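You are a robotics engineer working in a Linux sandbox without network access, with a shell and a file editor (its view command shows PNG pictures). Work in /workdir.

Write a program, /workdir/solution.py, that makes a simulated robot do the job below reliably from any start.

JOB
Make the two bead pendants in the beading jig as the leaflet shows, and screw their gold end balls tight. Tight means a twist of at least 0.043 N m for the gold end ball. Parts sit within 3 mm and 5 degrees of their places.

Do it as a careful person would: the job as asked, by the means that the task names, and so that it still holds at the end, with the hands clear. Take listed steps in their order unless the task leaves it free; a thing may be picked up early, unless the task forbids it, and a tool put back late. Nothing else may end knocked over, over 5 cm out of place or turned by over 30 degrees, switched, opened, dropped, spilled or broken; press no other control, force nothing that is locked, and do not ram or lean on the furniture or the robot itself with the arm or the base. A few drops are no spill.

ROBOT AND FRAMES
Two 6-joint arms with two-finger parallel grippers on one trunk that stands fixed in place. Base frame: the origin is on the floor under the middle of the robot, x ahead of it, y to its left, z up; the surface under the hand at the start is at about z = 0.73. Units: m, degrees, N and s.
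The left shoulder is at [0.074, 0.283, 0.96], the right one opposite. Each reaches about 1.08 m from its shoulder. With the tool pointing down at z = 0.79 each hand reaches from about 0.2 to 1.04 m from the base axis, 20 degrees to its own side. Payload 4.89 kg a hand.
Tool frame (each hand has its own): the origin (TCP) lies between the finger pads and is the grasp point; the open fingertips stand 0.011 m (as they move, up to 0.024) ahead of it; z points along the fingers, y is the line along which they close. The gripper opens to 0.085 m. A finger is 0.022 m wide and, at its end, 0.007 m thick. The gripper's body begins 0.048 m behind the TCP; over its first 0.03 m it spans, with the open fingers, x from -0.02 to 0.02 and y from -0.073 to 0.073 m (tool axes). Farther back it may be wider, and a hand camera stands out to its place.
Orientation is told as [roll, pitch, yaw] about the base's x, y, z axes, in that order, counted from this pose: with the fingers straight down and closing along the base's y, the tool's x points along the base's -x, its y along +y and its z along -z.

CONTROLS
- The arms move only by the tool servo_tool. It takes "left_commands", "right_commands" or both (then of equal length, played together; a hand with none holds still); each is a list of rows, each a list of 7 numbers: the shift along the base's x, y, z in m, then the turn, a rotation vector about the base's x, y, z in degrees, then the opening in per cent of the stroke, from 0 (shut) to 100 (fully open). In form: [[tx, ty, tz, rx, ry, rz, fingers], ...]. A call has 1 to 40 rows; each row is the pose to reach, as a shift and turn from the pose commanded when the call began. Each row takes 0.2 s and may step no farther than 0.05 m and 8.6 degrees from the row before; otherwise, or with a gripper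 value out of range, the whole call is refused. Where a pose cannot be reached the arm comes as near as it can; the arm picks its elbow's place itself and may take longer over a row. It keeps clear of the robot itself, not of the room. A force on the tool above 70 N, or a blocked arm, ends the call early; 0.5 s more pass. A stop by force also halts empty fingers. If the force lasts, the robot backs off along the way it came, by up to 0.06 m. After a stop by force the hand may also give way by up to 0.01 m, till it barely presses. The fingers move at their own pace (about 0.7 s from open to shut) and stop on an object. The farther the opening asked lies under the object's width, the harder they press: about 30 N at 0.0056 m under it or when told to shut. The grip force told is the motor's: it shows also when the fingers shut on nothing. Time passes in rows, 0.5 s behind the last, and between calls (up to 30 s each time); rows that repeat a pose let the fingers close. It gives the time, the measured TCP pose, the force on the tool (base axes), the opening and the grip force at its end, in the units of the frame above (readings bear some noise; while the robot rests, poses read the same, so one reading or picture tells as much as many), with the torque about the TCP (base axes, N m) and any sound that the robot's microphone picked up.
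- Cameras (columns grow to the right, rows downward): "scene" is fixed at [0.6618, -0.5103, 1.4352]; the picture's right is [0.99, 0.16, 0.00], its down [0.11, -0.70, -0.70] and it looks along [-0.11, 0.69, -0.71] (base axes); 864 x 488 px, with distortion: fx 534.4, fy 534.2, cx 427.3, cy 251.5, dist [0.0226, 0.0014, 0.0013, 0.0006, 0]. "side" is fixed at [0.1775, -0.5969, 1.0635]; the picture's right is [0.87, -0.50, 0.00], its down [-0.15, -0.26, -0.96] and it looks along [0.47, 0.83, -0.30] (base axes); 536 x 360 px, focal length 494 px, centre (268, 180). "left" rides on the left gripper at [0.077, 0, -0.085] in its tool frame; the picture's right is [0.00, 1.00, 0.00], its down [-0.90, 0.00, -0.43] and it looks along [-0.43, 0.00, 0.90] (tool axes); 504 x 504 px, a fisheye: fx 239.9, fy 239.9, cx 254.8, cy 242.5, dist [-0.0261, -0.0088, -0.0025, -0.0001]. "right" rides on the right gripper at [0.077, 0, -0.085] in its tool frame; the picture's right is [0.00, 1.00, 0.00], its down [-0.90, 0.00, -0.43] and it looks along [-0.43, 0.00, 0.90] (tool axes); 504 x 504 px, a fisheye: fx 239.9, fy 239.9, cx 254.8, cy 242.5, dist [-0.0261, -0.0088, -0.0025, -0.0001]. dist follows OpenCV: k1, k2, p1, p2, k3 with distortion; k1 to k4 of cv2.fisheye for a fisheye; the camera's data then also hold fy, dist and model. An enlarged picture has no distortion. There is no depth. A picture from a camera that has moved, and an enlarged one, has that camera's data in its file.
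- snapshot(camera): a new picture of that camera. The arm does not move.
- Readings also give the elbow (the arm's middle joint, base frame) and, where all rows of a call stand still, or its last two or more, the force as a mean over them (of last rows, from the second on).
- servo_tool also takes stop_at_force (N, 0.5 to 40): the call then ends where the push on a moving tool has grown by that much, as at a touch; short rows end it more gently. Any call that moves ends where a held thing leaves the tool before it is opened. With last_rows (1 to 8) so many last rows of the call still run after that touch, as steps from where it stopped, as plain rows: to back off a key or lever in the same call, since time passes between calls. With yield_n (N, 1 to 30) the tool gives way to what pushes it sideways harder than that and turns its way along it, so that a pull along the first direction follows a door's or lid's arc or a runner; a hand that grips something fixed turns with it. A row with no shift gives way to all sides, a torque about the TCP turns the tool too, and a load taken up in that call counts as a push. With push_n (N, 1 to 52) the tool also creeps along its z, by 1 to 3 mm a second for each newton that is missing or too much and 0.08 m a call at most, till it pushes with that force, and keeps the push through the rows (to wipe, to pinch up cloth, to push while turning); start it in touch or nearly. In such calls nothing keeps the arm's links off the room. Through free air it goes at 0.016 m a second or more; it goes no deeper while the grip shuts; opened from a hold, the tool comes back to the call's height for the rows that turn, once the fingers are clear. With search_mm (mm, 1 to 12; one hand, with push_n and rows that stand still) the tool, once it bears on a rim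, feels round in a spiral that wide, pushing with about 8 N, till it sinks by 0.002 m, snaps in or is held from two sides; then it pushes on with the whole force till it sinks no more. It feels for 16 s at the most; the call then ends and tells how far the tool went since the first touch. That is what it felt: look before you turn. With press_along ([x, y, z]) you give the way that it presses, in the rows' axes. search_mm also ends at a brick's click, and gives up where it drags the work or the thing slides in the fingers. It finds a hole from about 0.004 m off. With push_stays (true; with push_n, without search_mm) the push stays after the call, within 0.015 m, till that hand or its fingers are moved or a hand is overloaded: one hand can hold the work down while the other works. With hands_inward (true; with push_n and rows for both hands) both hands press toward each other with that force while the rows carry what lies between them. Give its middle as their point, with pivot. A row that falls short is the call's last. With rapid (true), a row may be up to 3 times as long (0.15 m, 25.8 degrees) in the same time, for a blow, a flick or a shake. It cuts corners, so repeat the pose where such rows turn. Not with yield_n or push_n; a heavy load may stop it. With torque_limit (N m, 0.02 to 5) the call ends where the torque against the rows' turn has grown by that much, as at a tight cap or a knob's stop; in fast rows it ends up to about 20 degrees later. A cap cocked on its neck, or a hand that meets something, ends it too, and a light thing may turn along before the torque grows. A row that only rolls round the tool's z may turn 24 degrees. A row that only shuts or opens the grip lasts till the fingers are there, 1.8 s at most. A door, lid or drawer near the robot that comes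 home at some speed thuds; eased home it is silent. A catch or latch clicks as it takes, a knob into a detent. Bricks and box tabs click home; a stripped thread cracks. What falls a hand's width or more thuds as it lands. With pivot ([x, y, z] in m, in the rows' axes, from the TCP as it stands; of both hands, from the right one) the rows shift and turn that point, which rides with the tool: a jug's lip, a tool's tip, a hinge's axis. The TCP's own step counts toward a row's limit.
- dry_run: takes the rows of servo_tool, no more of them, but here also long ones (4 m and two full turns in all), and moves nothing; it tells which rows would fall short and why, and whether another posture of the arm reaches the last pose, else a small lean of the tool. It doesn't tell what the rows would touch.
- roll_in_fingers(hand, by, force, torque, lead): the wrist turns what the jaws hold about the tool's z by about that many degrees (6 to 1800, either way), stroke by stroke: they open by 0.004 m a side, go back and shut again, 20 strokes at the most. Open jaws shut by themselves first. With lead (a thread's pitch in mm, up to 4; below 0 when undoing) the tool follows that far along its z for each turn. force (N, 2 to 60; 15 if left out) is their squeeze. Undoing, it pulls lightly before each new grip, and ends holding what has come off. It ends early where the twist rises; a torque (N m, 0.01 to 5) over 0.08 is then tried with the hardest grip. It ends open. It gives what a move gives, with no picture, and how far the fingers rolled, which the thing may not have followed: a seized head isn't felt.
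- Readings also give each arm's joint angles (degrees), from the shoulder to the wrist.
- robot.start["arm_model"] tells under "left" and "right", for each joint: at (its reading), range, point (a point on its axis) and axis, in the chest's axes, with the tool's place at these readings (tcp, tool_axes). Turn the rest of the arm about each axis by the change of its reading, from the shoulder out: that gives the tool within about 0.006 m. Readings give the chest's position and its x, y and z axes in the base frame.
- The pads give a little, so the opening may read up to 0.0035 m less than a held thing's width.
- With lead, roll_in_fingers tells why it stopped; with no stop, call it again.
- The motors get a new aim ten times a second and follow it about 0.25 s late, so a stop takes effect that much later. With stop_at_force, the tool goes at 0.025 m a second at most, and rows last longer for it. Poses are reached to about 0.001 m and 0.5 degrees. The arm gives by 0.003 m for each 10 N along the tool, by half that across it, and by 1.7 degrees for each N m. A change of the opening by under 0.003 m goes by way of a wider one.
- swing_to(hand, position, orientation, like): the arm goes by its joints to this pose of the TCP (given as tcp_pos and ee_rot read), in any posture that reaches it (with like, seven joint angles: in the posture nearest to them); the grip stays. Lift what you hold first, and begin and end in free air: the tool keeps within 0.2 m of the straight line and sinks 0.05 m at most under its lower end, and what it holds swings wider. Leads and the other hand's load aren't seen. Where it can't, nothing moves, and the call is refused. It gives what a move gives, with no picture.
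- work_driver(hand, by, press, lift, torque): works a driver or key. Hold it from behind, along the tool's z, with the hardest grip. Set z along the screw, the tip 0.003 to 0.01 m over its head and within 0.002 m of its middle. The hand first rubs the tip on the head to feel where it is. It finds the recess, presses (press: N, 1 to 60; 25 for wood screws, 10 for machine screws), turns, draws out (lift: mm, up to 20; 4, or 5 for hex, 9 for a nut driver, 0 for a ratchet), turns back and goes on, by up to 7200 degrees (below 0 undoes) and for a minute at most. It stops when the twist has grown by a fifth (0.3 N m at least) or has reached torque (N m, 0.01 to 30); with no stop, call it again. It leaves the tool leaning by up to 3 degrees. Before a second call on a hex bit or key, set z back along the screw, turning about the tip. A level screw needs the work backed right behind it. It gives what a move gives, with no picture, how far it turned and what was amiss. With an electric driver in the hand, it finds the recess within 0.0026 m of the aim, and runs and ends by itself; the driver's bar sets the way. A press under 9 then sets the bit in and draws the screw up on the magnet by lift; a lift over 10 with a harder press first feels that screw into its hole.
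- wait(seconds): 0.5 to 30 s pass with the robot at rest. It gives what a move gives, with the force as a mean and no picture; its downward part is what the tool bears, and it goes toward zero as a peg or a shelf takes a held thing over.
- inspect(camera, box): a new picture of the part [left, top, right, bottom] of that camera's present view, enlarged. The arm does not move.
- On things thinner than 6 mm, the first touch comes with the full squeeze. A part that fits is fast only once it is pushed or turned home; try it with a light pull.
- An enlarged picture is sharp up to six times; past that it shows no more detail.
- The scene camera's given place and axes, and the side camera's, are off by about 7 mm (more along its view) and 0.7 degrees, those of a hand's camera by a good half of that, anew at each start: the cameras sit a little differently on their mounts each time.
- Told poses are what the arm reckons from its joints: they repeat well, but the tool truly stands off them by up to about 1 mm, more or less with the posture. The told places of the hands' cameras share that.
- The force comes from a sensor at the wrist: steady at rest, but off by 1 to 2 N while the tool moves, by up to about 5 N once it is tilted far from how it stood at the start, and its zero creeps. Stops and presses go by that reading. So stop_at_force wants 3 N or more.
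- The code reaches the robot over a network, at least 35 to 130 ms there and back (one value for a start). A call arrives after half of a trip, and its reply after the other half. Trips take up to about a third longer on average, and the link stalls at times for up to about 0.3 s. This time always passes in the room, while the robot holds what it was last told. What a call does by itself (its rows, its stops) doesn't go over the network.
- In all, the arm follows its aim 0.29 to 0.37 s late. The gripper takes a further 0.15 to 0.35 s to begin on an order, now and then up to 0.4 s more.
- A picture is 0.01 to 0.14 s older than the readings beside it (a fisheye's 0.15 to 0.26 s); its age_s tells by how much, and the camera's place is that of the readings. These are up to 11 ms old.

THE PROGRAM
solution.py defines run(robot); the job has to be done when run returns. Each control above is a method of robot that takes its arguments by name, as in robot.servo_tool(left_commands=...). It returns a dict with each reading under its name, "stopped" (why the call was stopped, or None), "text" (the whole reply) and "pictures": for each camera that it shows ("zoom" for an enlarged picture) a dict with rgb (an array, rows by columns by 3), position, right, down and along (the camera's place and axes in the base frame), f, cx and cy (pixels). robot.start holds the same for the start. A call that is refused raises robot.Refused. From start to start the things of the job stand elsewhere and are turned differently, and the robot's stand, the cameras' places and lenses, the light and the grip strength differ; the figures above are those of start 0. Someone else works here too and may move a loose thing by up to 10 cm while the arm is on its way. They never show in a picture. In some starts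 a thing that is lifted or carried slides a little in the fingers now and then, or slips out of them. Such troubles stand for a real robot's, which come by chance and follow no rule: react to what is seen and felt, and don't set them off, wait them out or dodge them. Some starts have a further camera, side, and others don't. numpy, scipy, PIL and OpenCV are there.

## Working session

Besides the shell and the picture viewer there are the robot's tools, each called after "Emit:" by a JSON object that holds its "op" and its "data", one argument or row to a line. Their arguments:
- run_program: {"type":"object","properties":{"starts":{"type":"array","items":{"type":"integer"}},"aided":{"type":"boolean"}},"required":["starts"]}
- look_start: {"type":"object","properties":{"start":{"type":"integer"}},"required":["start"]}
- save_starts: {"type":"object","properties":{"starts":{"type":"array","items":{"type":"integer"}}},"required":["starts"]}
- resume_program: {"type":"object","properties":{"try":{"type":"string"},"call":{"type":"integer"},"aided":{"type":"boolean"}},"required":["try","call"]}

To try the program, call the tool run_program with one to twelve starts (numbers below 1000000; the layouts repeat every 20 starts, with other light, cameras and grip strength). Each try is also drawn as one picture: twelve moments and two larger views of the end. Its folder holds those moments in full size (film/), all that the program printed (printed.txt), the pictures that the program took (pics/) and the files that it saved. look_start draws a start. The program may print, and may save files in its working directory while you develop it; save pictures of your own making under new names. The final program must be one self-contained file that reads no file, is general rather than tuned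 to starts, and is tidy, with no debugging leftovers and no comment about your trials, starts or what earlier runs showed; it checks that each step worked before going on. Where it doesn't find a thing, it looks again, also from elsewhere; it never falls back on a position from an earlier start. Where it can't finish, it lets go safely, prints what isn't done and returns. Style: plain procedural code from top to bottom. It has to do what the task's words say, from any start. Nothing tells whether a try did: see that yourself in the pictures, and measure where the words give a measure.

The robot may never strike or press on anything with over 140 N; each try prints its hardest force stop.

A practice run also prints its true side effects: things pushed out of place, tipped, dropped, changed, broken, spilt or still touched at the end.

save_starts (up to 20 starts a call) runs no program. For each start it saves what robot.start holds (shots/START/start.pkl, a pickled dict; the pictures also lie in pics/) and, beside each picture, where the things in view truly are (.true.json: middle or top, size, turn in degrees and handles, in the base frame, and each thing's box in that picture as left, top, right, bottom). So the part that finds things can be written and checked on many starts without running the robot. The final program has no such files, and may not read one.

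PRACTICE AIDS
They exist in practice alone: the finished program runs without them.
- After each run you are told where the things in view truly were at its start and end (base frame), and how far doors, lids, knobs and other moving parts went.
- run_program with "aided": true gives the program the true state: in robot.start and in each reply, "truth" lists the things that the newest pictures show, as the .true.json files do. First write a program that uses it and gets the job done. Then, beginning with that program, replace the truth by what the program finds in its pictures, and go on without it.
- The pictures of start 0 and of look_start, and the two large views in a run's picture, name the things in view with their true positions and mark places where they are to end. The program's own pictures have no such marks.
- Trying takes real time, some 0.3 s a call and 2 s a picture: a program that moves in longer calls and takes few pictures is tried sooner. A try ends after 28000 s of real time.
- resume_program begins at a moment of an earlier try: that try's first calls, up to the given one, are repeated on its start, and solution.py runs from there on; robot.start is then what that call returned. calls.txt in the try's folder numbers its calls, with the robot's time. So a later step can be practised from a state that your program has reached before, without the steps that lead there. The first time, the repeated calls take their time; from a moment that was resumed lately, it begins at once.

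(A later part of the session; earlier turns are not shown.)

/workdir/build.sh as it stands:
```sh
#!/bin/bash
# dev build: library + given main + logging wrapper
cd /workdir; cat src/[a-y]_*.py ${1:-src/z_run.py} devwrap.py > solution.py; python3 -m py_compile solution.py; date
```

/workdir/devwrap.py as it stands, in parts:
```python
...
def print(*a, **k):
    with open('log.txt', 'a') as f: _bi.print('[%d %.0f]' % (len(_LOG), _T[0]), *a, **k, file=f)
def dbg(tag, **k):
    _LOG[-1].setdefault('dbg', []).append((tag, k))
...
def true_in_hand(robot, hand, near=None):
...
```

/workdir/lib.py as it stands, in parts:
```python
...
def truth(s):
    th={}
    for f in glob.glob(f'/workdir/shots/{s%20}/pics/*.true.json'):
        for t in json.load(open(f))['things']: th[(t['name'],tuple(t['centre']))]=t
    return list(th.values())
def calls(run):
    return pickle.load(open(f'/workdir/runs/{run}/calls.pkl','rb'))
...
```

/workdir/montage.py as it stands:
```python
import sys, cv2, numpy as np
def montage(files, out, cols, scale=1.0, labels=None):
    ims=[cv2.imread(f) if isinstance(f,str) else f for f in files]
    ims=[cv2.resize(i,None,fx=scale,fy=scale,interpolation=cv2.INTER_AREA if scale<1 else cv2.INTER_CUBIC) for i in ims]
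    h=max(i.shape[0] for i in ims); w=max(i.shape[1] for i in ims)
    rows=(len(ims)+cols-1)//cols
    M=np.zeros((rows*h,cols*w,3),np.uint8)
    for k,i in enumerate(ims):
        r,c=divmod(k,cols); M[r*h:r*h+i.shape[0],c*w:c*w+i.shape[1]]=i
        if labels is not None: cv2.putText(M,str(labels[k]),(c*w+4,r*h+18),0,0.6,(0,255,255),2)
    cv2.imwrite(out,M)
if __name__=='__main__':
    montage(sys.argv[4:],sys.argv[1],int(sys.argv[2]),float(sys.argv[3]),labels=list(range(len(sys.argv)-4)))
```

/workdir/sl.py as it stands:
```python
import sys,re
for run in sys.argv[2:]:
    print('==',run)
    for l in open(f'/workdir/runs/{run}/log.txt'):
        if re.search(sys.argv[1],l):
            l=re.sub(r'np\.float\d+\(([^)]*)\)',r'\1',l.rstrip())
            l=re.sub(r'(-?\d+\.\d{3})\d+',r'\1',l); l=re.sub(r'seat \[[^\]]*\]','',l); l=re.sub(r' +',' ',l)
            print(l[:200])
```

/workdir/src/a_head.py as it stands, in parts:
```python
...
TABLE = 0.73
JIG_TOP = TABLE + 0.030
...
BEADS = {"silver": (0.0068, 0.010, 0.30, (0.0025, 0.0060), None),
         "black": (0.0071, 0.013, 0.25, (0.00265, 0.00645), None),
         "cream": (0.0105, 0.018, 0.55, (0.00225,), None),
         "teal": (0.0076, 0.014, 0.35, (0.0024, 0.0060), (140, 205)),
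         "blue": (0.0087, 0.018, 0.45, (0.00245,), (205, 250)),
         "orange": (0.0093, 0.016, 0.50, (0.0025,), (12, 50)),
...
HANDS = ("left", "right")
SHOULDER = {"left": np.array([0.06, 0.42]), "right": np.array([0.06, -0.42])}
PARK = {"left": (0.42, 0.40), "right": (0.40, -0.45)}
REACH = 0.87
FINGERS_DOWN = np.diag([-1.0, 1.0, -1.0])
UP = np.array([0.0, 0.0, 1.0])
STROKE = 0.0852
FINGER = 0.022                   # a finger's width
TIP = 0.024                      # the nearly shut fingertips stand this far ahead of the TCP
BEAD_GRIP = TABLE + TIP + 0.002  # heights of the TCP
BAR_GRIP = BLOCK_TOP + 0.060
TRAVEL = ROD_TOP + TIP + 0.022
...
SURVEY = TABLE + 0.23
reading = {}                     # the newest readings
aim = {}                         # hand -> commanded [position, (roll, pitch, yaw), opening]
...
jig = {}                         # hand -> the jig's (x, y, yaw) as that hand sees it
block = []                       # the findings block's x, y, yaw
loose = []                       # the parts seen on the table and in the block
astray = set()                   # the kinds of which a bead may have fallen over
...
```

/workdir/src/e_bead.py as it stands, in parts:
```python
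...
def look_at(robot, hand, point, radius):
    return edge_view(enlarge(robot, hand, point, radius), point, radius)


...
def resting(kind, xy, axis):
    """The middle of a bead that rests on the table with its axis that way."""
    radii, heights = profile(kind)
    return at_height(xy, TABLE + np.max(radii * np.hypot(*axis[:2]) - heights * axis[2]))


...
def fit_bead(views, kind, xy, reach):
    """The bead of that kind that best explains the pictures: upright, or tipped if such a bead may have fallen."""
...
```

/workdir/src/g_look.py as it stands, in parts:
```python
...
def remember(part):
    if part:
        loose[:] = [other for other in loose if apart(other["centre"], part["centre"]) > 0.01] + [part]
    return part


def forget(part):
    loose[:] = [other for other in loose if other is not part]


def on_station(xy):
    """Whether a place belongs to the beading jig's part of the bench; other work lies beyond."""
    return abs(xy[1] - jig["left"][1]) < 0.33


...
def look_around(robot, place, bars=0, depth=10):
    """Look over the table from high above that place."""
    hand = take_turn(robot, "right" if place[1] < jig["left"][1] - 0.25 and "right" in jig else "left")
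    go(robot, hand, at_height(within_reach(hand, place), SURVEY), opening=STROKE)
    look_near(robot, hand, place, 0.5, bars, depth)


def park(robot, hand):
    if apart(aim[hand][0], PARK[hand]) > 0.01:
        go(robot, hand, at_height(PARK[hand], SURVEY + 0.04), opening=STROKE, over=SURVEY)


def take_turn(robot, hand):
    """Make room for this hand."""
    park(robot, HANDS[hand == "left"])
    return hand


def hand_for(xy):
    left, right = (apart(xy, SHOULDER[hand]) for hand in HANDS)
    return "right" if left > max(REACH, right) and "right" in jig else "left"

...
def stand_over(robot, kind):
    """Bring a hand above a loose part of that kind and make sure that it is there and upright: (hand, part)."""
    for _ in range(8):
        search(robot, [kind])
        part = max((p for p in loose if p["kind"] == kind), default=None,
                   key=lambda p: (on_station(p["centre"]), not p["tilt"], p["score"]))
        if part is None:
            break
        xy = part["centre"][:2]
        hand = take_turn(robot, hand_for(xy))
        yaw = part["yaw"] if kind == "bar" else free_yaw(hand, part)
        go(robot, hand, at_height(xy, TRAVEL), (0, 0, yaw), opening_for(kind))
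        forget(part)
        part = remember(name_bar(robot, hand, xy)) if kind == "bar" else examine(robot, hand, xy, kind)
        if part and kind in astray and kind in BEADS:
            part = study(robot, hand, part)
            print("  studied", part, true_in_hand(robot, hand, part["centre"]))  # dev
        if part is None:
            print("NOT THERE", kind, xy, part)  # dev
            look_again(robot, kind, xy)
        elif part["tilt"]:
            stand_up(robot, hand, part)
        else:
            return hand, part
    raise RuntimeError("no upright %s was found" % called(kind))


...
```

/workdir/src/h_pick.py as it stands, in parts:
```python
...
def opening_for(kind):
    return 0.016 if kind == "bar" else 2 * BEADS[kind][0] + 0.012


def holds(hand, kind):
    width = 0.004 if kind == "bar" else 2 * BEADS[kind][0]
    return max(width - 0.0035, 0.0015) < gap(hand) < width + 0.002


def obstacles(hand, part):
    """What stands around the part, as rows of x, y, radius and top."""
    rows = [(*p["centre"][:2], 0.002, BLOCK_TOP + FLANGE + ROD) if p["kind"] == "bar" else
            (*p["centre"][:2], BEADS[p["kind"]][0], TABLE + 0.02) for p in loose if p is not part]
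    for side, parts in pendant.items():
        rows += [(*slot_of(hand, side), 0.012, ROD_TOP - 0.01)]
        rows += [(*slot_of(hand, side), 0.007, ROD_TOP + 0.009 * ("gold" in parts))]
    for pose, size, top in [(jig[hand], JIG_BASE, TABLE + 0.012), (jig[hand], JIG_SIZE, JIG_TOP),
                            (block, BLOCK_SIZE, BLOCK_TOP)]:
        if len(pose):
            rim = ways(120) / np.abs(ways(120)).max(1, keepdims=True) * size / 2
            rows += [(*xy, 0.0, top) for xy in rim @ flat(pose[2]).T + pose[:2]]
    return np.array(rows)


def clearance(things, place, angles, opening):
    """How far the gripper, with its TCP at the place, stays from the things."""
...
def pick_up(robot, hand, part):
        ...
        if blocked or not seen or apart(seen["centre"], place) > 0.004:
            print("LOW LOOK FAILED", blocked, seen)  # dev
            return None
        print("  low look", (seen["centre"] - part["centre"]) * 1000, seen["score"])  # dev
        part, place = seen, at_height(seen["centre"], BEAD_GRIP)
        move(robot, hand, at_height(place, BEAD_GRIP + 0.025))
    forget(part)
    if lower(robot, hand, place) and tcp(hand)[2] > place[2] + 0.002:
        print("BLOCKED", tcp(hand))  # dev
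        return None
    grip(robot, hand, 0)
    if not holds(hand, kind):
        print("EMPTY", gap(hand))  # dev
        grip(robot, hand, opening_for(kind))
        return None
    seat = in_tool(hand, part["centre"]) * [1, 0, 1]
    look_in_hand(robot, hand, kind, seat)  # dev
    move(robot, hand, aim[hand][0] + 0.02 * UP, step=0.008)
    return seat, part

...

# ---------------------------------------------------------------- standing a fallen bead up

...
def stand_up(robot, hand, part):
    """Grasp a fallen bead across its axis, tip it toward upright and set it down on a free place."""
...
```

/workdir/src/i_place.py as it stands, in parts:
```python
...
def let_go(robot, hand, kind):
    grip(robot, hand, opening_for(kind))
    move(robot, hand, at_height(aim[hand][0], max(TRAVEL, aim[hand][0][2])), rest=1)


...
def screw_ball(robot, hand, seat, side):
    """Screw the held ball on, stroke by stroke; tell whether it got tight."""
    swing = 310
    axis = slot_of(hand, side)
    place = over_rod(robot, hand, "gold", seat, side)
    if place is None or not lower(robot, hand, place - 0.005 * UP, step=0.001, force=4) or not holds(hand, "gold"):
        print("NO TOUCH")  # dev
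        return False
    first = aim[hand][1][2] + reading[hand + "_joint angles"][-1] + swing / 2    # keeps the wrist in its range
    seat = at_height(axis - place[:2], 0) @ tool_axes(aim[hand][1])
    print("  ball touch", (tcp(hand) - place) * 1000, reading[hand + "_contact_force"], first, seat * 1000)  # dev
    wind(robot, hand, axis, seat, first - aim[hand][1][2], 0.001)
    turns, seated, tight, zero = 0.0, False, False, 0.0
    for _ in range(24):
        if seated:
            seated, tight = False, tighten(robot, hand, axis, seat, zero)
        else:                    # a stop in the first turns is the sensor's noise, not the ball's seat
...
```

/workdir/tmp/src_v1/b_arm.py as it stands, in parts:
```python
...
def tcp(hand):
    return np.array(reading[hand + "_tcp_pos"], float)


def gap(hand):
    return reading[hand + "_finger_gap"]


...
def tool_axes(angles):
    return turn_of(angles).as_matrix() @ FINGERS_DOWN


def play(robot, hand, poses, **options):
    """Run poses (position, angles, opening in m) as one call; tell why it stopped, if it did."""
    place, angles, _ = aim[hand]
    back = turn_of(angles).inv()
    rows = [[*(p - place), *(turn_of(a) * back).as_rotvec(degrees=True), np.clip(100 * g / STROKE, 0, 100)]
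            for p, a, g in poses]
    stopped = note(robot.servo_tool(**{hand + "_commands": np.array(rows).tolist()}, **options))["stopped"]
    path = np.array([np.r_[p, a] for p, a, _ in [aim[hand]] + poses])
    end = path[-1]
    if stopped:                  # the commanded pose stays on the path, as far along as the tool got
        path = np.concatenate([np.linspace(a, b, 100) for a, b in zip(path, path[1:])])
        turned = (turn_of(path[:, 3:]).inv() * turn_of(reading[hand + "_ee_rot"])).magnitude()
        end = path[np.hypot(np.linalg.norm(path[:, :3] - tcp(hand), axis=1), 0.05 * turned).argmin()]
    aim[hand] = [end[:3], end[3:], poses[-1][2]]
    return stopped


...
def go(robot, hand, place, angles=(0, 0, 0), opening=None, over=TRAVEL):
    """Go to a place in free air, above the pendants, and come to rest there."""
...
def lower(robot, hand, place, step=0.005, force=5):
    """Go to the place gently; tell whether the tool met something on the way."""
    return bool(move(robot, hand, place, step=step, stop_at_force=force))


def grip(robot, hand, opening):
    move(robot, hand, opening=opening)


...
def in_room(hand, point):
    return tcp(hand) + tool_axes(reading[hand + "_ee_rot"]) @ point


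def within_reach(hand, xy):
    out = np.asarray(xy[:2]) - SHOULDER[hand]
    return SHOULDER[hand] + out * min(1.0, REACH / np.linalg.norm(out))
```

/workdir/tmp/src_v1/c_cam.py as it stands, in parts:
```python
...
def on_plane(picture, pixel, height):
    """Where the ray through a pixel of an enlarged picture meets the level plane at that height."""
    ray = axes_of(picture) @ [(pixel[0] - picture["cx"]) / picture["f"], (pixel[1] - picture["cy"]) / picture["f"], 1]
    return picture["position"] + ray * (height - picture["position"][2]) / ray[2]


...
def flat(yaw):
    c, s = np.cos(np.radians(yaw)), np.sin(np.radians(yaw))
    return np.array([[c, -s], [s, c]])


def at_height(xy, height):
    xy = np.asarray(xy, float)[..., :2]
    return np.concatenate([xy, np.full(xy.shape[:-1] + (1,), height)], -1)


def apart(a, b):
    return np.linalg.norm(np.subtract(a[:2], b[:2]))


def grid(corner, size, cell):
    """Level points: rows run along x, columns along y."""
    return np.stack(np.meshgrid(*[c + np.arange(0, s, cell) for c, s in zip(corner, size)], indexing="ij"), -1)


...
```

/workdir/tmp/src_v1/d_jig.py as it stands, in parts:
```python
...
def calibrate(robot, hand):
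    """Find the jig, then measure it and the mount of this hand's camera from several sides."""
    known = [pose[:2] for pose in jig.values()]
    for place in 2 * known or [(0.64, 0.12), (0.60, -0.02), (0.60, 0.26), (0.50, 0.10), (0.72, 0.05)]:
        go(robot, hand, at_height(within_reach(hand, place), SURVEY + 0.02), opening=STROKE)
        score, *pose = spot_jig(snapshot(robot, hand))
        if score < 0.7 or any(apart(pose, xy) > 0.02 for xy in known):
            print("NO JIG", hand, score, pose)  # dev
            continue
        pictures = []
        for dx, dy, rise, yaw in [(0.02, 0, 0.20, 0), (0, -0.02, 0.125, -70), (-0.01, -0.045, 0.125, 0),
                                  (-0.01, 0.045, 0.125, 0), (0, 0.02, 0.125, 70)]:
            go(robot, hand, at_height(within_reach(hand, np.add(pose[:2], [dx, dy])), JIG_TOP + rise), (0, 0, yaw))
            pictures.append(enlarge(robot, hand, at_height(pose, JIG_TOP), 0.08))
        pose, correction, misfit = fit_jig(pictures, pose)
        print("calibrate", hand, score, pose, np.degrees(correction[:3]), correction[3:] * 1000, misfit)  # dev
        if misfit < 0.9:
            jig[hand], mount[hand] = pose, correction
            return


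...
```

View /workdir/tmp/ext.png

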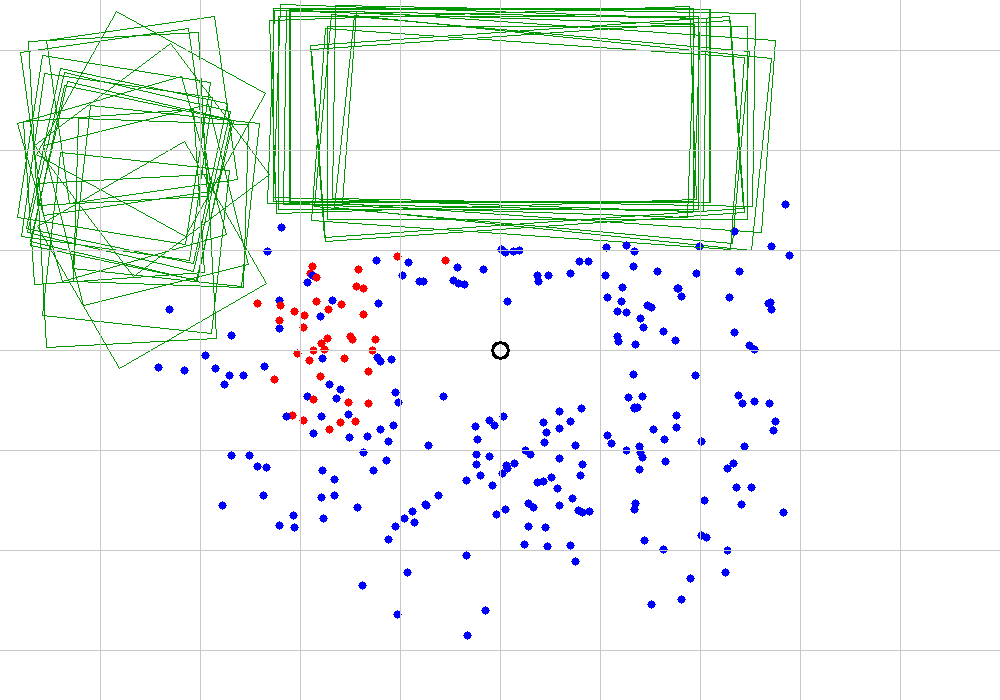

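```bash
cd /workdir && python3 - <<'E'
from lib import *
c=json.load(open('runs/021_start18/pics/000_scene.json'))
c={k:(np.array(v) if isinstance(v,list) else v) for k,v in c.items()}
print(on_plane(c,(421,18),0.983),on_plane(c,(475,49),0.983),on_plane(c,(536,49),0.995))
C,F,JJ=pickle.load(open('tmp/cards.pkl','rb'))
def face(t,J,lean=0.07):
    w,d,h=t['size']; c=np.array(t['centre'][:2])
    u=np.linspace(-w/2,w/2,int(w/0.004)); s=np.linspace(0,1,60)
    U,S=np.meshgrid(u,s)
    xy=np.stack([U,-d/2+lean*S],-1).reshape(-1,2)@flat(t['yaw']).T+c
    return np.c_[xy,0.73+S.ravel()*h]
print(face(C[18],0)[[0,41,-42,-1]])
def clear(points,place,angles,opening):
    boxes = [(0.0, 0.012, opening / 2 + 0.014, -TIP),(0.0, 0.020, opening / 2 + 0.034, 0.014), (0.0, 0.020, 0.070, 0.040),
             (0.070, 0.031, 0.016, 0.084), (-0.044, 0.014, 0.018, 0.080), (0.0, 0.039, 0.039, 0.096),(0.0, 0.065, 0.065, 0.170)]
    x,y,z=((points-place)@tool_axes(angles)).T
    return min(np.hypot(np.hypot(np.maximum(np.abs(x-m)-hx,0),np.maximum(np.abs(y)-hy,0)),np.maximum(z+b,0)).min() for m,hx,hy,b in boxes)
for s in range(20):
    P=np.vstack([face(D[s],0) for D in (C,F) if s in D])
    out=[]
    for t in truth(s):
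        if t['name'][-4:] in ('bead','ball',' bar'):
            z=BAR_GRIP if t['name'][-3:]=='bar' else BEAD_GRIP
            foot=np.linalg.norm(P[P[:,2]<0.735][:,:2]-t['centre'][:2],axis=1).min()
            cl=[clear(P,at_height(t['centre'],z),(0,0,y),0.03) for y in (0,-45,45,-90,90)]
            if min(cl)<0.012: out.append((t['name'][:6],np.round(np.array(t['centre'][:2])-JJ[s],3).tolist(),round(foot,3),np.round(np.array(cl)*1000).tolist()))
    print(s,out)
E
```

```text
[0.9742 0.5128 0.983 ] [0.9493 0.3673 0.983 ] [0.999  0.2757 0.995 ]
[[0.8595 0.5692 0.73  ]
 [0.8241 0.4029 0.73  ]
 [0.9279 0.5546 0.983 ]
 [0.8926 0.3884 0.983 ]]
0 [('teal b', [0.103, -0.106], np.float64(0.045), [14.0, 0.0, 1.0, 0.0, 0.0]), ('red me', [0.022, 0.221], np.float64(0.054), [20.0, 0.0, 17.0, 15.0, 15.0])]
1 []
2 [('orange', [0.083, 0.043], np.float64(0.055), [23.0, 11.0, 7.0, 2.0, 2.0]), ('gold e', [0.068, -0.038], np.float64(0.065), [32.0, 20.0, 16.0, 10.0, 10.0])]
3 [('teal b', [0.099, 0.233], np.float64(0.044), [2.0, 0.0, 2.0, 0.0, 0.0]), ('cream ', [0.088, 0.092], np.float64(0.054), [23.0, 9.0, 7.0, 1.0, 1.0]), ('red me', [0.081, 0.017], np.float64(0.058), [27.0, 13.0, 11.0, 5.0, 5.0])]
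4 [('cream ', [0.089, -0.088], np.float64(0.06), [29.0, 13.0, 13.0, 7.0, 7.0])]
5 [('teal b', [0.049, 0.221], np.float64(0.073), [0.0, 0.0, 0.0, 0.0, 1.0]), ('cream ', [0.098, -0.005], np.float64(0.05), [19.0, 4.0, 4.0, 0.0, 0.0]), ('silver', [0.119, -0.234], np.float64(0.038), [7.0, 0.0, 3.0, 5.0, 5.0]), ('blue b', [0.084, -0.133], np.float64(0.064), [32.0, 17.0, 17.0, 11.0, 11.0])]
6 [('gold e', [0.044, -0.147], np.float64(0.066), [33.0, 23.0, 16.0, 11.0, 11.0])]
7 [('red me', [0.077, -0.07], np.float64(0.048), [17.0, 1.0, 5.0, 0.0, 0.0]), ('blue b', [0.104, -0.271], np.float64(0.043), [11.0, 0.0, 7.0, 8.0, 8.0])]
8 [('red me', [0.123, 0.219], np.float64(0.059), [3.0, 0.0, 0.0, 0.0, 7.0]), ('blue b', [0.104, -0.199], np.float64(0.041), [10.0, 0.0, 0.0, 0.0, 0.0])]
9 [('silver', [0.089, -0.079], np.float64(0.059), [28.0, 12.0, 12.0, 6.0, 6.0]), ('gold e', [0.09, 0.124], np.float64(0.058), [27.0, 11.0, 11.0, 5.0, 5.0])]
10 [('pendan', [0.077, 0.19], np.float64(0.064), [0.0, 0.0, 10.0, 0.0, 0.0])]
11 [('silver', [0.1, -0.019], np.float64(0.048), [17.0, 2.0, 2.0, 0.0, 0.0])]
12 [('silver', [0.101, -0.001], np.float64(0.047), [16.0, 2.0, 1.0, 0.0, 0.0])]
13 []
14 [('silver', [0.105, -0.126], np.float64(0.043), [12.0, 0.0, 0.0, 0.0, 0.0]), ('teal b', [0.04, 0.331], np.float64(0.052), [21.0, 12.0, 11.0, 0.0, 0.0]), ('blue b', [0.099, -0.013], np.float64(0.049), [18.0, 3.0, 3.0, 0.0, 0.0])]
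15 [('gold e', [0.015, 0.269], np.float64(0.064), [26.0, 9.0, 26.0, 10.0, 10.0])]
16 [('silver', [0.145, -0.285], np.float64(0.075), [5.0, 11.0, 21.0, 10.0, 10.0])]
17 [('red me', [0.034, 0.18], np.float64(0.062), [20.0, 8.0, 30.0, 20.0, 21.0])]
18 [('blue b', [0.077, -0.196], np.float64(0.061), [29.0, 12.0, 17.0, 7.0, 7.0])]
19 [('teal b', [0.067, 0.193], np.float64(0.067), [32.0, 30.0, 17.0, 11.0, 11.0]), ('cream ', [0.075, 0.098], np.float64(0.056), [25.0, 9.0, 9.0, 3.0, 3.0]), ('black ', [0.099, -0.134], np.float64(0.032), [2.0, 0.0, 0.0, 0.0, 0.0]), ('blue b', [0.079, -0.239], np.float64(0.052), [21.0, 6.0, 11.0, 0.0, 0.0])]
```

```bash
cd /workdir && cat > tmp/card.py <<'E'
from lib import *
C,F,JJ=pickle.load(open('tmp/cards.pkl','rb'))
def face(t):
    w,d,h=t['size']; c=np.array(t['centre'][:2]); lean=0.115 if w<0.2 else 0.145
    u=np.linspace(-w/2,w/2,int(w/0.004)); s=np.linspace(0,1,60)
    U,S=np.meshgrid(u,s)
    xy=np.stack([U,-d/2+lean*S],-1).reshape(-1,2)@flat(t['yaw']).T+c
    return np.c_[xy,0.73+S.ravel()*h]
def clear(points,place,angles,opening):
    boxes = [(0.0, 0.012, opening / 2 + 0.014, -TIP),(0.0, 0.020, min(0.073,opening / 2 + 0.034), 0.014), (0.0, 0.020, 0.070, 0.040),
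             (0.070, 0.031, 0.016, 0.084), (-0.044, 0.014, 0.018, 0.080), (0.0, 0.039, 0.039, 0.096),(0.0, 0.065, 0.065, 0.170)]
    x,y,z=((points-place)@tool_axes(angles)).T
    return min(np.hypot(np.hypot(np.maximum(np.abs(x-m)-hx,0),np.maximum(np.abs(y)-hy,0)),np.maximum(z+b,0)).min() for m,hx,hy,b in boxes)
if __name__=='__main__':
  for s in range(20):
    P=np.vstack([face(D[s]) for D in (C,F) if s in D])
    out=[]
    for t in truth(s):
        if t['name'][-4:] in ('bead','ball',' bar'):
            z=BAR_GRIP if t['name'][-3:]=='bar' else BEAD_GRIP
            cl=[clear(P,at_height(t['centre'],z),(0,0,y),0.03) for y in (0,-45,45,-90,90)]
            if min(cl)<0.008: out.append((t['name'][:6],np.round(np.array(t['centre'][:2])-JJ[s],3).tolist(),np.round(np.array(cl)*1000).tolist()))
    print(s,out,[round(1000*clear(P,at_height(JJ[s]+v,SURVEY),(0,0,0),STROKE)) for v in [(0.03,0.16),(0.05,0.28),(0.02,0.28),(0.02,0.325),(0.07,0.1),(0.07,-0.2),(0.12,0.22)]])
E
PYTHONPATH=. python3 tmp/card.py
```

```text
Traceback (most recent call last):
  File "/workdir/tmp/card.py", line 1, in <module>
    from lib import *
  File "/workdir/lib.py", line 2, in <module>
    for _f in sorted(glob.glob('/workdir/src/[a-y]_*.py')): exec(compile(open(_f).read(),_f,'exec'))
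                                                            ~~~~^^^^^^^^^^^^^^^^^^^^^^^^^^^^^^^^^^^^
  File "/workdir/src/a_head.py", line 2, in <module>
    import cv2
ModuleNotFoundError: No module named 'cv2'
```

```bash
cd /workdir && echo $PYTHONPATH; PYTHONPATH=.:$PYTHONPATH python3 tmp/card.py
```

```text
0 [('red me', [0.022, 0.221], [29.0, 6.0, 32.0, 15.0, 15.0])] [110, 85, 113, 113, 110, 158, 22]
1 [] [166, 124, 152, 152, 141, 120, 66]
2 [] [127, 91, 118, 118, 135, 130, 28]
3 [('teal b', [0.099, 0.233], [12.0, 0.0, 17.0, 12.0, 12.0])] [168, 116, 143, 131, 150, 143, 70]
4 [] [143, 96, 124, 121, 157, 157, 43]
5 [('teal b', [0.049, 0.221], [0.0, 3.0, 13.0, 0.0, 3.0]), ('silver', [0.119, -0.234], [17.0, 2.0, 26.0, 5.0, 5.0])] [86, 37, 64, 62, 120, 156, 0]
6 [] [181, 110, 132, 113, 141, 114, 92]
7 [('blue b', [0.104, -0.271], [21.0, 5.0, 31.0, 9.0, 9.0])] [157, 146, 171, 188, 123, 141, 78]
8 [('red me', [0.123, 0.219], [0.0, 6.0, 11.0, 0.0, 0.0]), ('blue b', [0.104, -0.199], [28.0, 12.0, 12.0, 6.0, 6.0])] [136, 99, 126, 126, 143, 153, 36]
9 [] [191, 166, 193, 188, 156, 156, 111]
10 [('pendan', [0.077, 0.19], [17.0, 4.0, 26.0, 33.0, 33.0])] [110, 86, 114, 115, 107, 150, 23]
11 [] [191, 166, 194, 192, 156, 156, 107]
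12 [] [83, 43, 71, 71, 109, 156, 0]
13 [] [134, 88, 114, 104, 132, 115, 39]
14 [('silver', [0.105, -0.126], [31.0, 13.0, 13.0, 8.0, 8.0])] [151, 110, 137, 137, 156, 156, 51]
15 [] [127, 90, 118, 118, 136, 148, 27]
16 [] [191, 174, 201, 209, 156, 156, 112]
17 [] [112, 42, 65, 45, 127, 149, 14]
18 [] [143, 106, 133, 133, 126, 145, 44]
19 [('black ', [0.099, -0.134], [20.0, 3.0, 3.0, 0.0, 0.0])] [154, 120, 147, 151, 141, 141, 59]
```

```bash
cd /workdir && python3 - <<'E'
from lib import *
for run in sorted(glob.glob('runs/01[4-79]_*/calls.pkl')):
    run=run.split('/')[1]
    L=calls(run); out=[]
    for n in ('bead pattern card','pendant leaflet'):
        T=[t for c in L for t in c['reply'].get('truth') or [] if t['name']==n]
        if T: out.append((np.round(np.ptp([t['centre'] for t in T],axis=0),4).tolist(),np.ptp([t['yaw'] for t in T])))
    if any(max(o[0])>0 or o[1]>0 for o in out): print(run,out)
E
python3 sl.py 'STEP|yaw .* room' 014_start25 016_start28 | grep -A1 -E "teal|red"
```

```text
[163 192] STEP ('left', 'teal')
[165 195] yaw 0.049 room 0.057
--
[217 273] STEP ('right', 'red')
[219 276] yaw 0.024 room 0.053
[235 300] STEP ('left', 'teal')
[237 302] yaw 0.024 room 0.069
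--
[136 167] STEP ('left', 'teal')
[140 171] yaw 0.0 room 0.032
--
[198 246] STEP ('right', 'red')
[204 250] yaw 0.0 room 0.042
[220 272] STEP ('left', 'teal')
[224 276] yaw 0.0 room 0.038
```

```bash
cd /workdir && cp -r src tmp/src_v2a && python3 - <<'E'
import re
def sub(f,a,b,n=1):
    s=open('src/'+f).read(); assert s.count(a)>=1,(f,a); assert n!=1 or s.count(a)==1,(f,a,s.count(a)); open('src/'+f,'w').write(s.replace(a,b))
sub('a_head.py','''REACH = 0.87
''','''REACH = 0.87
WALL = 0.325                     # a wrist this far left of the jig still keeps its forearm off the wall
WRIST = 0.24                     # from the TCP back to the wrist
''')
sub('a_head.py','# the parts seen on the table and in the block','# what was found on the table and in the block')
sub('b_arm.py','''    end = path[-1]
    if stopped:                  # the commanded pose stays on the path, as far along as the tool got
''','''    end = path[-1]
    short = not stopped and np.linalg.norm(tcp(hand) - end[:3]) > 0.006
    if stopped or short:         # the commanded pose stays on the path, as far along as the tool got
''')
sub('b_arm.py','''    aim[hand] = [end[:3], end[3:], poses[-1][2]]
    return stopped
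''','''    aim[hand] = [tcp(hand) if short else end[:3], end[3:], poses[-1][2]]
    return "out of reach" if short else stopped
''')
s=open('src/b_arm.py').read()
s=s[:s.index('def within_reach')]+'''def within_reach(hand, xy, height):
    """The nearest place at that height that the hand can take with its fingers straight down."""
    reach = np.interp(height, (TRAVEL, 1.0), (REACH + 0.03, REACH))
    out = np.asarray(xy[:2]) - SHOULDER[hand]
    x, y = xy[:2] - out * max(0.0, 1 - reach / np.linalg.norm(out))
    return np.array([x, min(y, jig["left"][1] + WALL) if jig else y, height])
'''
open('src/b_arm.py','w').write(s)
sub('d_jig.py','at_height(within_reach(hand, place), SURVEY + 0.02)','within_reach(hand, place, SURVEY + 0.02)')
sub('d_jig.py','at_height(within_reach(hand, np.add(pose[:2], [dx, dy])), JIG_TOP + rise)','within_reach(hand, np.add(pose[:2], [dx, dy]), JIG_TOP + rise)')
sub('g_look.py','''def on_station(xy):
    """Whether a place belongs to the beading jig's part of the bench; other work lies beyond."""
    return abs(xy[1] - jig["left"][1]) < 0.33
''','''def note_other(xy):
    """Something that is no part stands there."""
    remember(dict(kind="other", centre=at_height(xy, TABLE)))


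def on_station(xy):
    """Whether a place belongs to the jig's part of the bench: the leaflet stands behind, other work on the right."""
    ahead, left = xy[:2] - jig["left"][:2]
    return ahead < (0.16 if left < 0.25 else 0.08) and left > -0.33
''')
sub('g_look.py','''    go(robot, hand, at_height(within_reach(hand, place), SURVEY), opening=STROKE)
''','''    go(robot, hand, within_reach(hand, (min(place[0], jig[hand][0] + 0.06), place[1]), SURVEY), opening=STROKE)
''')
sub('g_look.py','''def park(robot, hand):
    if apart(aim[hand][0], PARK[hand]) > 0.01:
        go(robot, hand, at_height(PARK[hand], SURVEY + 0.04), opening=STROKE, over=SURVEY)


def take_turn(robot, hand):
    """Make room for this hand."""
    park(robot, HANDS[hand == "left"])
    return hand
''','''def park(robot, hand):
    """Take the hand out of the way; tell whether it got there."""
    for _ in range(2):
        if apart(tcp(hand), PARK[hand]) > 0.01:
            go(robot, hand, at_height(PARK[hand], SURVEY + 0.04), opening=STROKE)
    return apart(tcp(hand), PARK[hand]) <= 0.01


def take_turn(robot, hand):
    """Make room for this hand."""
    if not park(robot, HANDS[hand == "left"]):
        raise RuntimeError("there was no room for the %s hand" % hand)
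    return hand
''')
sub('g_look.py','''        go(robot, hand, at_height(xy, TRAVEL), (0, 0, yaw), opening_for(kind))
''','''        go(robot, hand, within_reach(hand, xy, TRAVEL), (0, 0, yaw), opening_for(kind))
''')
sub('g_look.py','''        elif part["tilt"]:
            stand_up(robot, hand, part)
''','''        elif kind in BEADS and (part["tilt"] or beyond_reach(hand, part["centre"]).any()):
            reset_bead(robot, hand, part)
''')
sub('b_arm.py','''WALL) if jig else y, height])
''','''WALL) if jig else y, height])


def beyond_reach(hand, xy):
    return xy[:2] - within_reach(hand, xy, TRAVEL)[:2]
''')
sub('h_pick.py','''(*p["centre"][:2], BEADS[p["kind"]][0], TABLE + 0.02) for p in loose if p is not part]''',
 '''(*p["centre"][:2], BEADS.get(p["kind"], [0.01])[0], TABLE + 0.02) for p in loose if p is not part]''')
sub('h_pick.py','''        print("BLOCKED", tcp(hand))  # dev
''','''        print("BLOCKED", tcp(hand))  # dev
        for way in (-1, 1):      # a finger came down on something: keep clear of both places from now on
            note_other(in_room(hand, [0, way * (gap(hand) / 2 + 0.01), 0]))
''')
s=open('src/h_pick.py').read()
s=s[:s.index('# ---------------------------------------------------------------- standing')]+'''# ---------------------------------------------------------------- beads that have fallen over or lie far out

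def study(robot, hand, part):
    """Look at a bead from three sides to tell how it lies; None if it turns out to be something else."""
    views = []
    for yaw in (-70, 0, 70):
        go(robot, hand, within_reach(hand, part["centre"][:2] - flat(yaw) @ [0.04, 0], TRAVEL), (0, 0, yaw), STROKE)
        views.append(look_at(robot, hand, part["centre"], 0.03))
        dbg("study", part=part)  # dev
    forget(part)
    part = fit_bead(views, part["kind"], part["centre"], 0.006)
    print("  study", part)  # dev
    return note_other(part["centre"]) if part["tilt"] and part["score"] < 0.5 else remember(part)


def resetting_angles(hand, part):
    """How the tool has to stand to grasp the bead, and how to set it down on its end."""
    out, yaw = beyond_reach(hand, part["centre"]), (part["yaw"] + 180) % 360 - 180
    if out.any():                # lean out toward it, so that the wrist stays behind
        lean = np.degrees(np.arcsin(min(np.linalg.norm(out) / WRIST, 0.6)))
        return (0, -lean, np.degrees(np.arctan2(out[1], out[0]))), (0, -lean, 0)
    if abs(yaw) <= 100:          # the end that has to rise lies on the camera's side
        return (0, -15, yaw), (0, min(part["tilt"] - 15, 55), 0)
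    return (0, 0, yaw - np.sign(yaw) * 180), (0, -35, -np.sign(yaw) * 150)


def reset_bead(robot, hand, part):
    """Move a bead to a free place in front of the jig and stand it there."""
    def under_tips(angles):      # how far the fingertips' lower corner lies under their middle
        return FINGER / 2 * abs(np.sin(np.radians(angles[1])))

    kind, centre = part["kind"], part["centre"]
    grasp, release = resetting_angles(hand, part)
    depth = centre[2] - TABLE - under_tips(grasp) - 0.001
    seat = np.array([0, 0, TIP - depth])
    height = max(TABLE + under_tips(release) + depth * np.cos(np.radians(release[1])), resting(kind, centre, UP)[2])
    things, opening = obstacles(hand, part), opening_for(kind)
    free = at_height(grid(jig[hand][:2] - [0.24, 0.2], (0.07, 0.41), 0.02), height + 0.0015).reshape(-1, 3)
    free = max(free, key=lambda point: min(clearance(things, point - tool_axes(release) @ seat, release, opening), 0.04)
               - 0.01 * apart(point, centre))
    print("RESET", kind, centre, part["tilt"], part["yaw"], part["score"], grasp, release, free, "room", clearance(things, centre - tool_axes(grasp) @ seat, grasp, opening), clearance(things, free - tool_axes(release) @ seat, release, opening), true_in_hand(robot, hand, centre))  # dev
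    forget(part)
    for point, angles in [(centre, grasp), (free, release)]:
        place = point - tool_axes(angles) @ seat
        go(robot, hand, at_height(place, TRAVEL), angles, opening if point is centre else None)
        met = lower(robot, hand, place + 0.01 * UP) or lower(robot, hand, place, 0.002, 4)
        print("  tip", met, (tcp(hand) - place) * 1000, reading[hand + "_ee_rot"], gap(hand))  # dev
        if point is centre and tcp(hand)[2] < place[2] + 0.003:
            grip(robot, hand, 0)
        if not holds(hand, kind):
            break
    let_go(robot, hand, kind)
    look_around(robot, point)
'''
open('src/h_pick.py','w').write(s)
sub('i_place.py','first = aim[hand][1][2] + reading[hand + "_joint angles"][-1] + swing / 2','first = aim[hand][1][2] - reading[hand + "_joint angles"][-1] + swing / 2')
E
python3 - <<'E'
from lib import *
for run in ['016_start36']:
    L=calls(run); seen=set()
    for c in L:
        r=c['reply']
        for h in HANDS:
            if h+'_ee_rot' in r:
                k=(h,round(r[h+'_ee_rot'][2]/60))
                if k not in seen: seen.add(k); print(h,r[h+'_ee_rot'],r[h+'_joint angles'])
E
```

```text
left [0.0, 0.0, 0.0] [-8.9, 6.8, 0.0, 107.2, 113.9, 90.0, -8.9]
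right [0.0, 0.0, 0.0] [-28.2, -22.5, 0.0, 128.9, 106.4, 90.0, -28.2]
left [-0.1, 0.3, -70.0] [19.3, 31.6, 0.0, 88.2, 119.5, 90.2, -50.7]
left [0.0, 0.1, 69.9] [15.9, 29.1, 0.0, 92.4, 121.4, 89.9, 85.8]
right [-0.1, 0.1, -70.0] [30.3, 41.9, 0.0, 70.5, 112.2, 89.9, 100.3]
right [0.2, -0.1, 69.8] [32.8, 45.4, 0.0, 64.1, 109.5, 89.8, -37.0]
left [0.2, 0.1, 160.8] [14.3, 29.8, 0.0, 95.6, 125.5, 89.8, 175.1]
left [0.2, 0.1, -149.0] [14.3, 29.8, 0.0, 95.7, 125.7, 89.9, -134.7]
left [0.3, 0.0, -154.7] [20.4, 33.8, 0.0, 89.0, 123.0, 89.8, -134.3]
left [0.3, 0.1, 144.4] [20.3, 34.2, 0.0, 89.0, 123.3, 89.6, 164.7]
```

```bash
cd /workdir && python3 - <<'E'
def sub(f,a,b,n=1):
    s=open('src/'+f).read(); assert s.count(a)==1,(f,a,s.count(a)); open('src/'+f,'w').write(s.replace(a,b))
sub('i_place.py','''    first = aim[hand][1][2] - reading[hand + "_joint angles"][-1] + swing / 2    # keeps the wrist in its range
''','''    wrist = reading[hand + "_joint angles"][-1] * (1 if hand == "left" else -1)
    first = aim[hand][1][2] - wrist + swing / 2      # the strokes lie in the middle of the wrist's range
''')
sub('h_pick.py','''        return (0, -lean, np.degrees(np.arctan2(out[1], out[0]))), (0, -lean, 0)
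''','''        return [(0, -lean, np.degrees(np.arctan2(out[1], out[0])))] * 2
''')
sub('h_pick.py','-np.sign(yaw) * 150','-np.sign(yaw) * 120')
E
./build.sh
```

```text
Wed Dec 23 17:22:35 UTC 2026
```

Emit:
{"op": "run_program", "data": {
  "starts": [58,74,56,59],
  "aided": true
}}

```text
start 58: the program ran to its end; ended at 758 s after 448 calls; force stops 0; side effects: none; picture: runs/022_start58/film.png
truly, at the start (base frame, m): pendant bar middle [0.782, 0.316, 0.783], turned -95.0 degrees; silver spacer bead middle [0.59, 0.024, 0.735], turned -68.0 degrees; teal barrel bead middle [0.516, 0.189, 0.737], turned 116.0 degrees; cream round bead middle [0.66, -0.08, 0.739], turned -144.0 degrees; teal barrel bead middle [0.671, 0.31, 0.737], turned 157.0 degrees; silver spacer bead middle [0.786, 0.089, 0.735], turned 35.0 degrees; pendant bar middle [0.778, 0.268, 0.783], turned -95.0 degrees; black drum bead middle [0.601, -0.155, 0.736], turned 103.0 degrees; orange round bead middle [0.713, 0.367, 0.738], turned 64.0 degrees; red melon bead middle [0.583, 0.374, 0.739], turned 155.0 degrees; blue barrel bead middle [0.815, -0.1, 0.739], turned -5.0 degrees; gold end ball middle [0.721, 0.438, 0.737], turned -2.0 degrees; gold end ball middle [0.643, 0.021, 0.737], turned 154.0 degrees; green round bead middle [0.713, -0.099, 0.738], turned -90.0 degrees; purple barrel bead middle [0.643, 0.168, 0.737], turned -90.0 degrees; copper sheet middle [0.668, -0.283, 0.747], turned -90.0 degrees
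truly, at the end (base frame, m): pendant bar middle [0.738, 0.133, 0.79], turned -94.0 degrees; silver spacer bead middle [0.738, 0.132, 0.768], turned -72.0 degrees; teal barrel bead middle [0.738, 0.133, 0.78], turned 111.0 degrees; cream round bead middle [0.738, 0.133, 0.796], turned -149.0 degrees; teal barrel bead middle [0.738, 0.133, 0.812], turned 153.0 degrees; silver spacer bead middle [0.738, 0.133, 0.824], turned 31.0 degrees; pendant bar middle [0.738, 0.061, 0.79], turned -94.0 degrees; black drum bead middle [0.738, 0.061, 0.769], turned 99.0 degrees; orange round bead middle [0.738, 0.061, 0.784], turned 61.0 degrees; red melon bead middle [0.738, 0.061, 0.801], turned 151.0 degrees; blue barrel bead middle [0.738, 0.06, 0.82], turned -9.0 degrees; gold end ball middle [0.738, 0.133, 0.837], turned -6.0 degrees; gold end ball middle [0.738, 0.061, 0.837], turned 151.0 degrees; brass thumb nut middle [0.643, -0.463, 0.738], turned -90.0 degrees; copper sheet middle [0.668, -0.283, 0.747], turned -90.0 degrees; purple barrel bead middle [0.643, 0.168, 0.737], turned -90.0 degrees

start 74: the program ran to its end; ended at 708 s after 433 calls; force stops 0; side effects: none; picture: runs/022_start74/film.png
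truly, at the start (base frame, m): pendant bar middle [0.81, 0.28, 0.783], turned -104.0 degrees; silver spacer bead middle [0.843, -0.03, 0.735], turned 88.0 degrees; teal barrel bead middle [0.778, 0.427, 0.737], turned -170.0 degrees; cream round bead middle [0.658, -0.057, 0.739], turned 83.0 degrees; teal barrel bead middle [0.634, 0.12, 0.737], turned -19.0 degrees; silver spacer bead middle [0.799, -0.082, 0.735], turned 142.0 degrees; pendant bar middle [0.799, 0.233, 0.783], turned -104.0 degrees; black drum bead middle [0.833, -0.193, 0.736], turned -87.0 degrees; orange round bead middle [0.671, 0.275, 0.738], turned -83.0 degrees; red melon bead middle [0.593, 0.333, 0.739], turned 122.0 degrees; blue barrel bead middle [0.837, 0.083, 0.739], turned 130.0 degrees; gold end ball middle [0.662, 0.203, 0.737], turned -36.0 degrees; gold end ball middle [0.684, -0.146, 0.737], turned 37.0 degrees; purple barrel bead middle [0.643, 0.168, 0.737], turned -90.0 degrees; findings block middle [0.804, 0.257, 0.741], turned -104.0 degrees; green round bead middle [0.713, -0.099, 0.738], turned -90.0 degrees
truly, at the end (base frame, m): pendant bar middle [0.738, 0.133, 0.79], turned -94.0 degrees; silver spacer bead middle [0.738, 0.133, 0.824], turned 84.0 degrees; teal barrel bead middle [0.738, 0.133, 0.812], turned -170.0 degrees; cream round bead middle [0.738, 0.132, 0.796], turned 79.0 degrees; teal barrel bead middle [0.738, 0.132, 0.78], turned -24.0 degrees; silver spacer bead middle [0.738, 0.133, 0.768], turned 156.0 degrees; pendant bar middle [0.738, 0.06, 0.79], turned -94.0 degrees; black drum bead middle [0.738, 0.061, 0.769], turned -91.0 degrees; orange round bead middle [0.738, 0.06, 0.784], turned -86.0 degrees; red melon bead middle [0.738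, 0.061, 0.801], turned 117.0 degrees; blue barrel bead middle [0.738, 0.061, 0.82], turned 126.0 degrees; gold end ball middle [0.738, 0.061, 0.837], turned -54.0 degrees; gold end ball middle [0.738, 0.133, 0.837], turned 32.0 degrees; brass thumb nut middle [0.643, -0.463, 0.738], turned -90.0 degrees; copper sheet middle [0.668, -0.283, 0.747], turned -90.0 degrees; purple barrel bead middle [0.643, 0.168, 0.737], turned -90.0 degrees

start 56: the program ran to its end; ended at 666 s after 418 calls; force stops 0; side effects: none; picture: runs/022_start56/film.png
truly, at the start (base frame, m): pendant bar middle [0.612, 0.276, 0.783], turned -84.0 degrees; silver spacer bead middle [0.783, -0.189, 0.735], turned -50.0 degrees; teal barrel bead middle [0.687, 0.264, 0.737], turned 5.0 degrees; cream round bead middle [0.519, -0.043, 0.739], turned 10.0 degrees; teal barrel bead middle [0.443, 0.026, 0.737], turned 18.0 degrees; silver spacer bead middle [0.52, -0.131, 0.735], turned 12.0 degrees; pendant bar middle [0.617, 0.228, 0.783], turned -84.0 degrees; black drum bead middle [0.567, 0.026, 0.736], turned 37.0 degrees; orange round bead middle [0.508, 0.13, 0.738], turned 91.0 degrees; red melon bead middle [0.684, 0.218, 0.739], turned 157.0 degrees; blue barrel bead middle [0.661, -0.047, 0.739], turned 56.0 degrees; gold end ball middle [0.591, -0.032, 0.737], turned -98.0 degrees; gold end ball middle [0.534, 0.066, 0.737], turned 145.0 degrees; green round bead middle [0.613, -0.099, 0.738], turned -90.0 degrees; copper sheet middle [0.568, -0.283, 0.747], turned -90.0 degrees; plate rest middle [0.618, -0.283, 0.738], turned -90.0 degrees
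truly, at the end (base frame, m): pendant bar middle [0.638, 0.06, 0.79], turned -94.0 degrees; silver spacer bead middle [0.638, 0.132, 0.768], turned -55.0 degrees; teal barrel bead middle [0.638, 0.132, 0.812], turned 2.0 degrees; cream round bead middle [0.638, 0.132, 0.796], turned 7.0 degrees; teal barrel bead middle [0.638, 0.132, 0.78], turned 15.0 degrees; silver spacer bead middle [0.638, 0.132, 0.824], turned 9.0 degrees; pendant bar middle [0.638, 0.132, 0.79], turned -94.0 degrees; black drum bead middle [0.637, 0.06, 0.769], turned 33.0 degrees; orange round bead middle [0.638, 0.06, 0.784], turned 87.0 degrees; red melon bead middle [0.638, 0.06, 0.801], turned 154.0 degrees; blue barrel bead middle [0.638, 0.06, 0.82], turned 53.0 degrees; gold end ball middle [0.638, 0.06, 0.837], turned -102.0 degrees; gold end ball middle [0.638, 0.132, 0.837], turned 152.0 degrees; brass thumb nut middle [0.543, -0.463, 0.738], turned -90.0 degrees; copper sheet middle [0.568, -0.283, 0.747], turned -90.0 degrees; findings block middle [0.614, 0.252, 0.741], turned -84.0 degrees

start 59: the program ran to its end; ended at 717 s after 430 calls; force stops 0; side effects: none; picture: runs/022_start59/film.png
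truly, at the start (base frame, m): pendant bar middle [0.739, 0.272, 0.783], turned -92.0 degrees; silver spacer bead middle [0.538, -0.131, 0.735], turned -69.0 degrees; teal barrel bead middle [0.805, 0.289, 0.737], turned 43.0 degrees; cream round bead middle [0.813, 0.194, 0.739], turned 171.0 degrees; teal barrel bead middle [0.566, 0.182, 0.737], turned -129.0 degrees; silver spacer bead middle [0.51, -0.094, 0.735], turned 54.0 degrees; pendant bar middle [0.738, 0.224, 0.783], turned -92.0 degrees; black drum bead middle [0.837, -0.038, 0.736], turned 157.0 degrees; orange round bead middle [0.623, 0.09, 0.738], turned 162.0 degrees; red melon bead middle [0.621, 0.33, 0.739], turned 110.0 degrees; blue barrel bead middle [0.817, -0.143, 0.739], turned -121.0 degrees; gold end ball middle [0.673, 0.248, 0.737], turned 76.0 degrees; gold end ball middle [0.585, 0.068, 0.737], turned -18.0 degrees; green round bead middle [0.713, -0.099, 0.738], turned -90.0 degrees; copper sheet middle [0.668, -0.283, 0.747], turned -90.0 degrees; plate rest middle [0.718, -0.283, 0.738], turned -90.0 degrees
truly, at the end (base frame, m): pendant bar middle [0.738, 0.06, 0.79], turned -94.0 degrees; silver spacer bead middle [0.738, 0.133, 0.768], turned -73.0 degrees; teal barrel bead middle [0.738, 0.133, 0.812], turned 39.0 degrees; cream round bead middle [0.738, 0.132, 0.796], turned 166.0 degrees; teal barrel bead middle [0.738, 0.133, 0.78], turned -132.0 degrees; silver spacer bead middle [0.738, 0.133, 0.824], turned 50.0 degrees; pendant bar middle [0.738, 0.133, 0.79], turned -94.0 degrees; black drum bead middle [0.738, 0.06, 0.769], turned 153.0 degrees; orange round bead middle [0.739, 0.061, 0.784], turned 157.0 degrees; red melon bead middle [0.738, 0.061, 0.801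], turned 107.0 degrees; blue barrel bead middle [0.738, 0.061, 0.82], turned -125.0 degrees; gold end ball middle [0.738, 0.133, 0.837], turned 78.0 degrees; gold end ball middle [0.738, 0.06, 0.837], turned -18.0 degrees; brass thumb nut middle [0.643, -0.463, 0.738], turned -90.0 degrees; copper sheet middle [0.668, -0.283, 0.747], turned -90.0 degrees; purple barrel bead middle [0.643, 0.168, 0.737], turned -90.0 degrees
```

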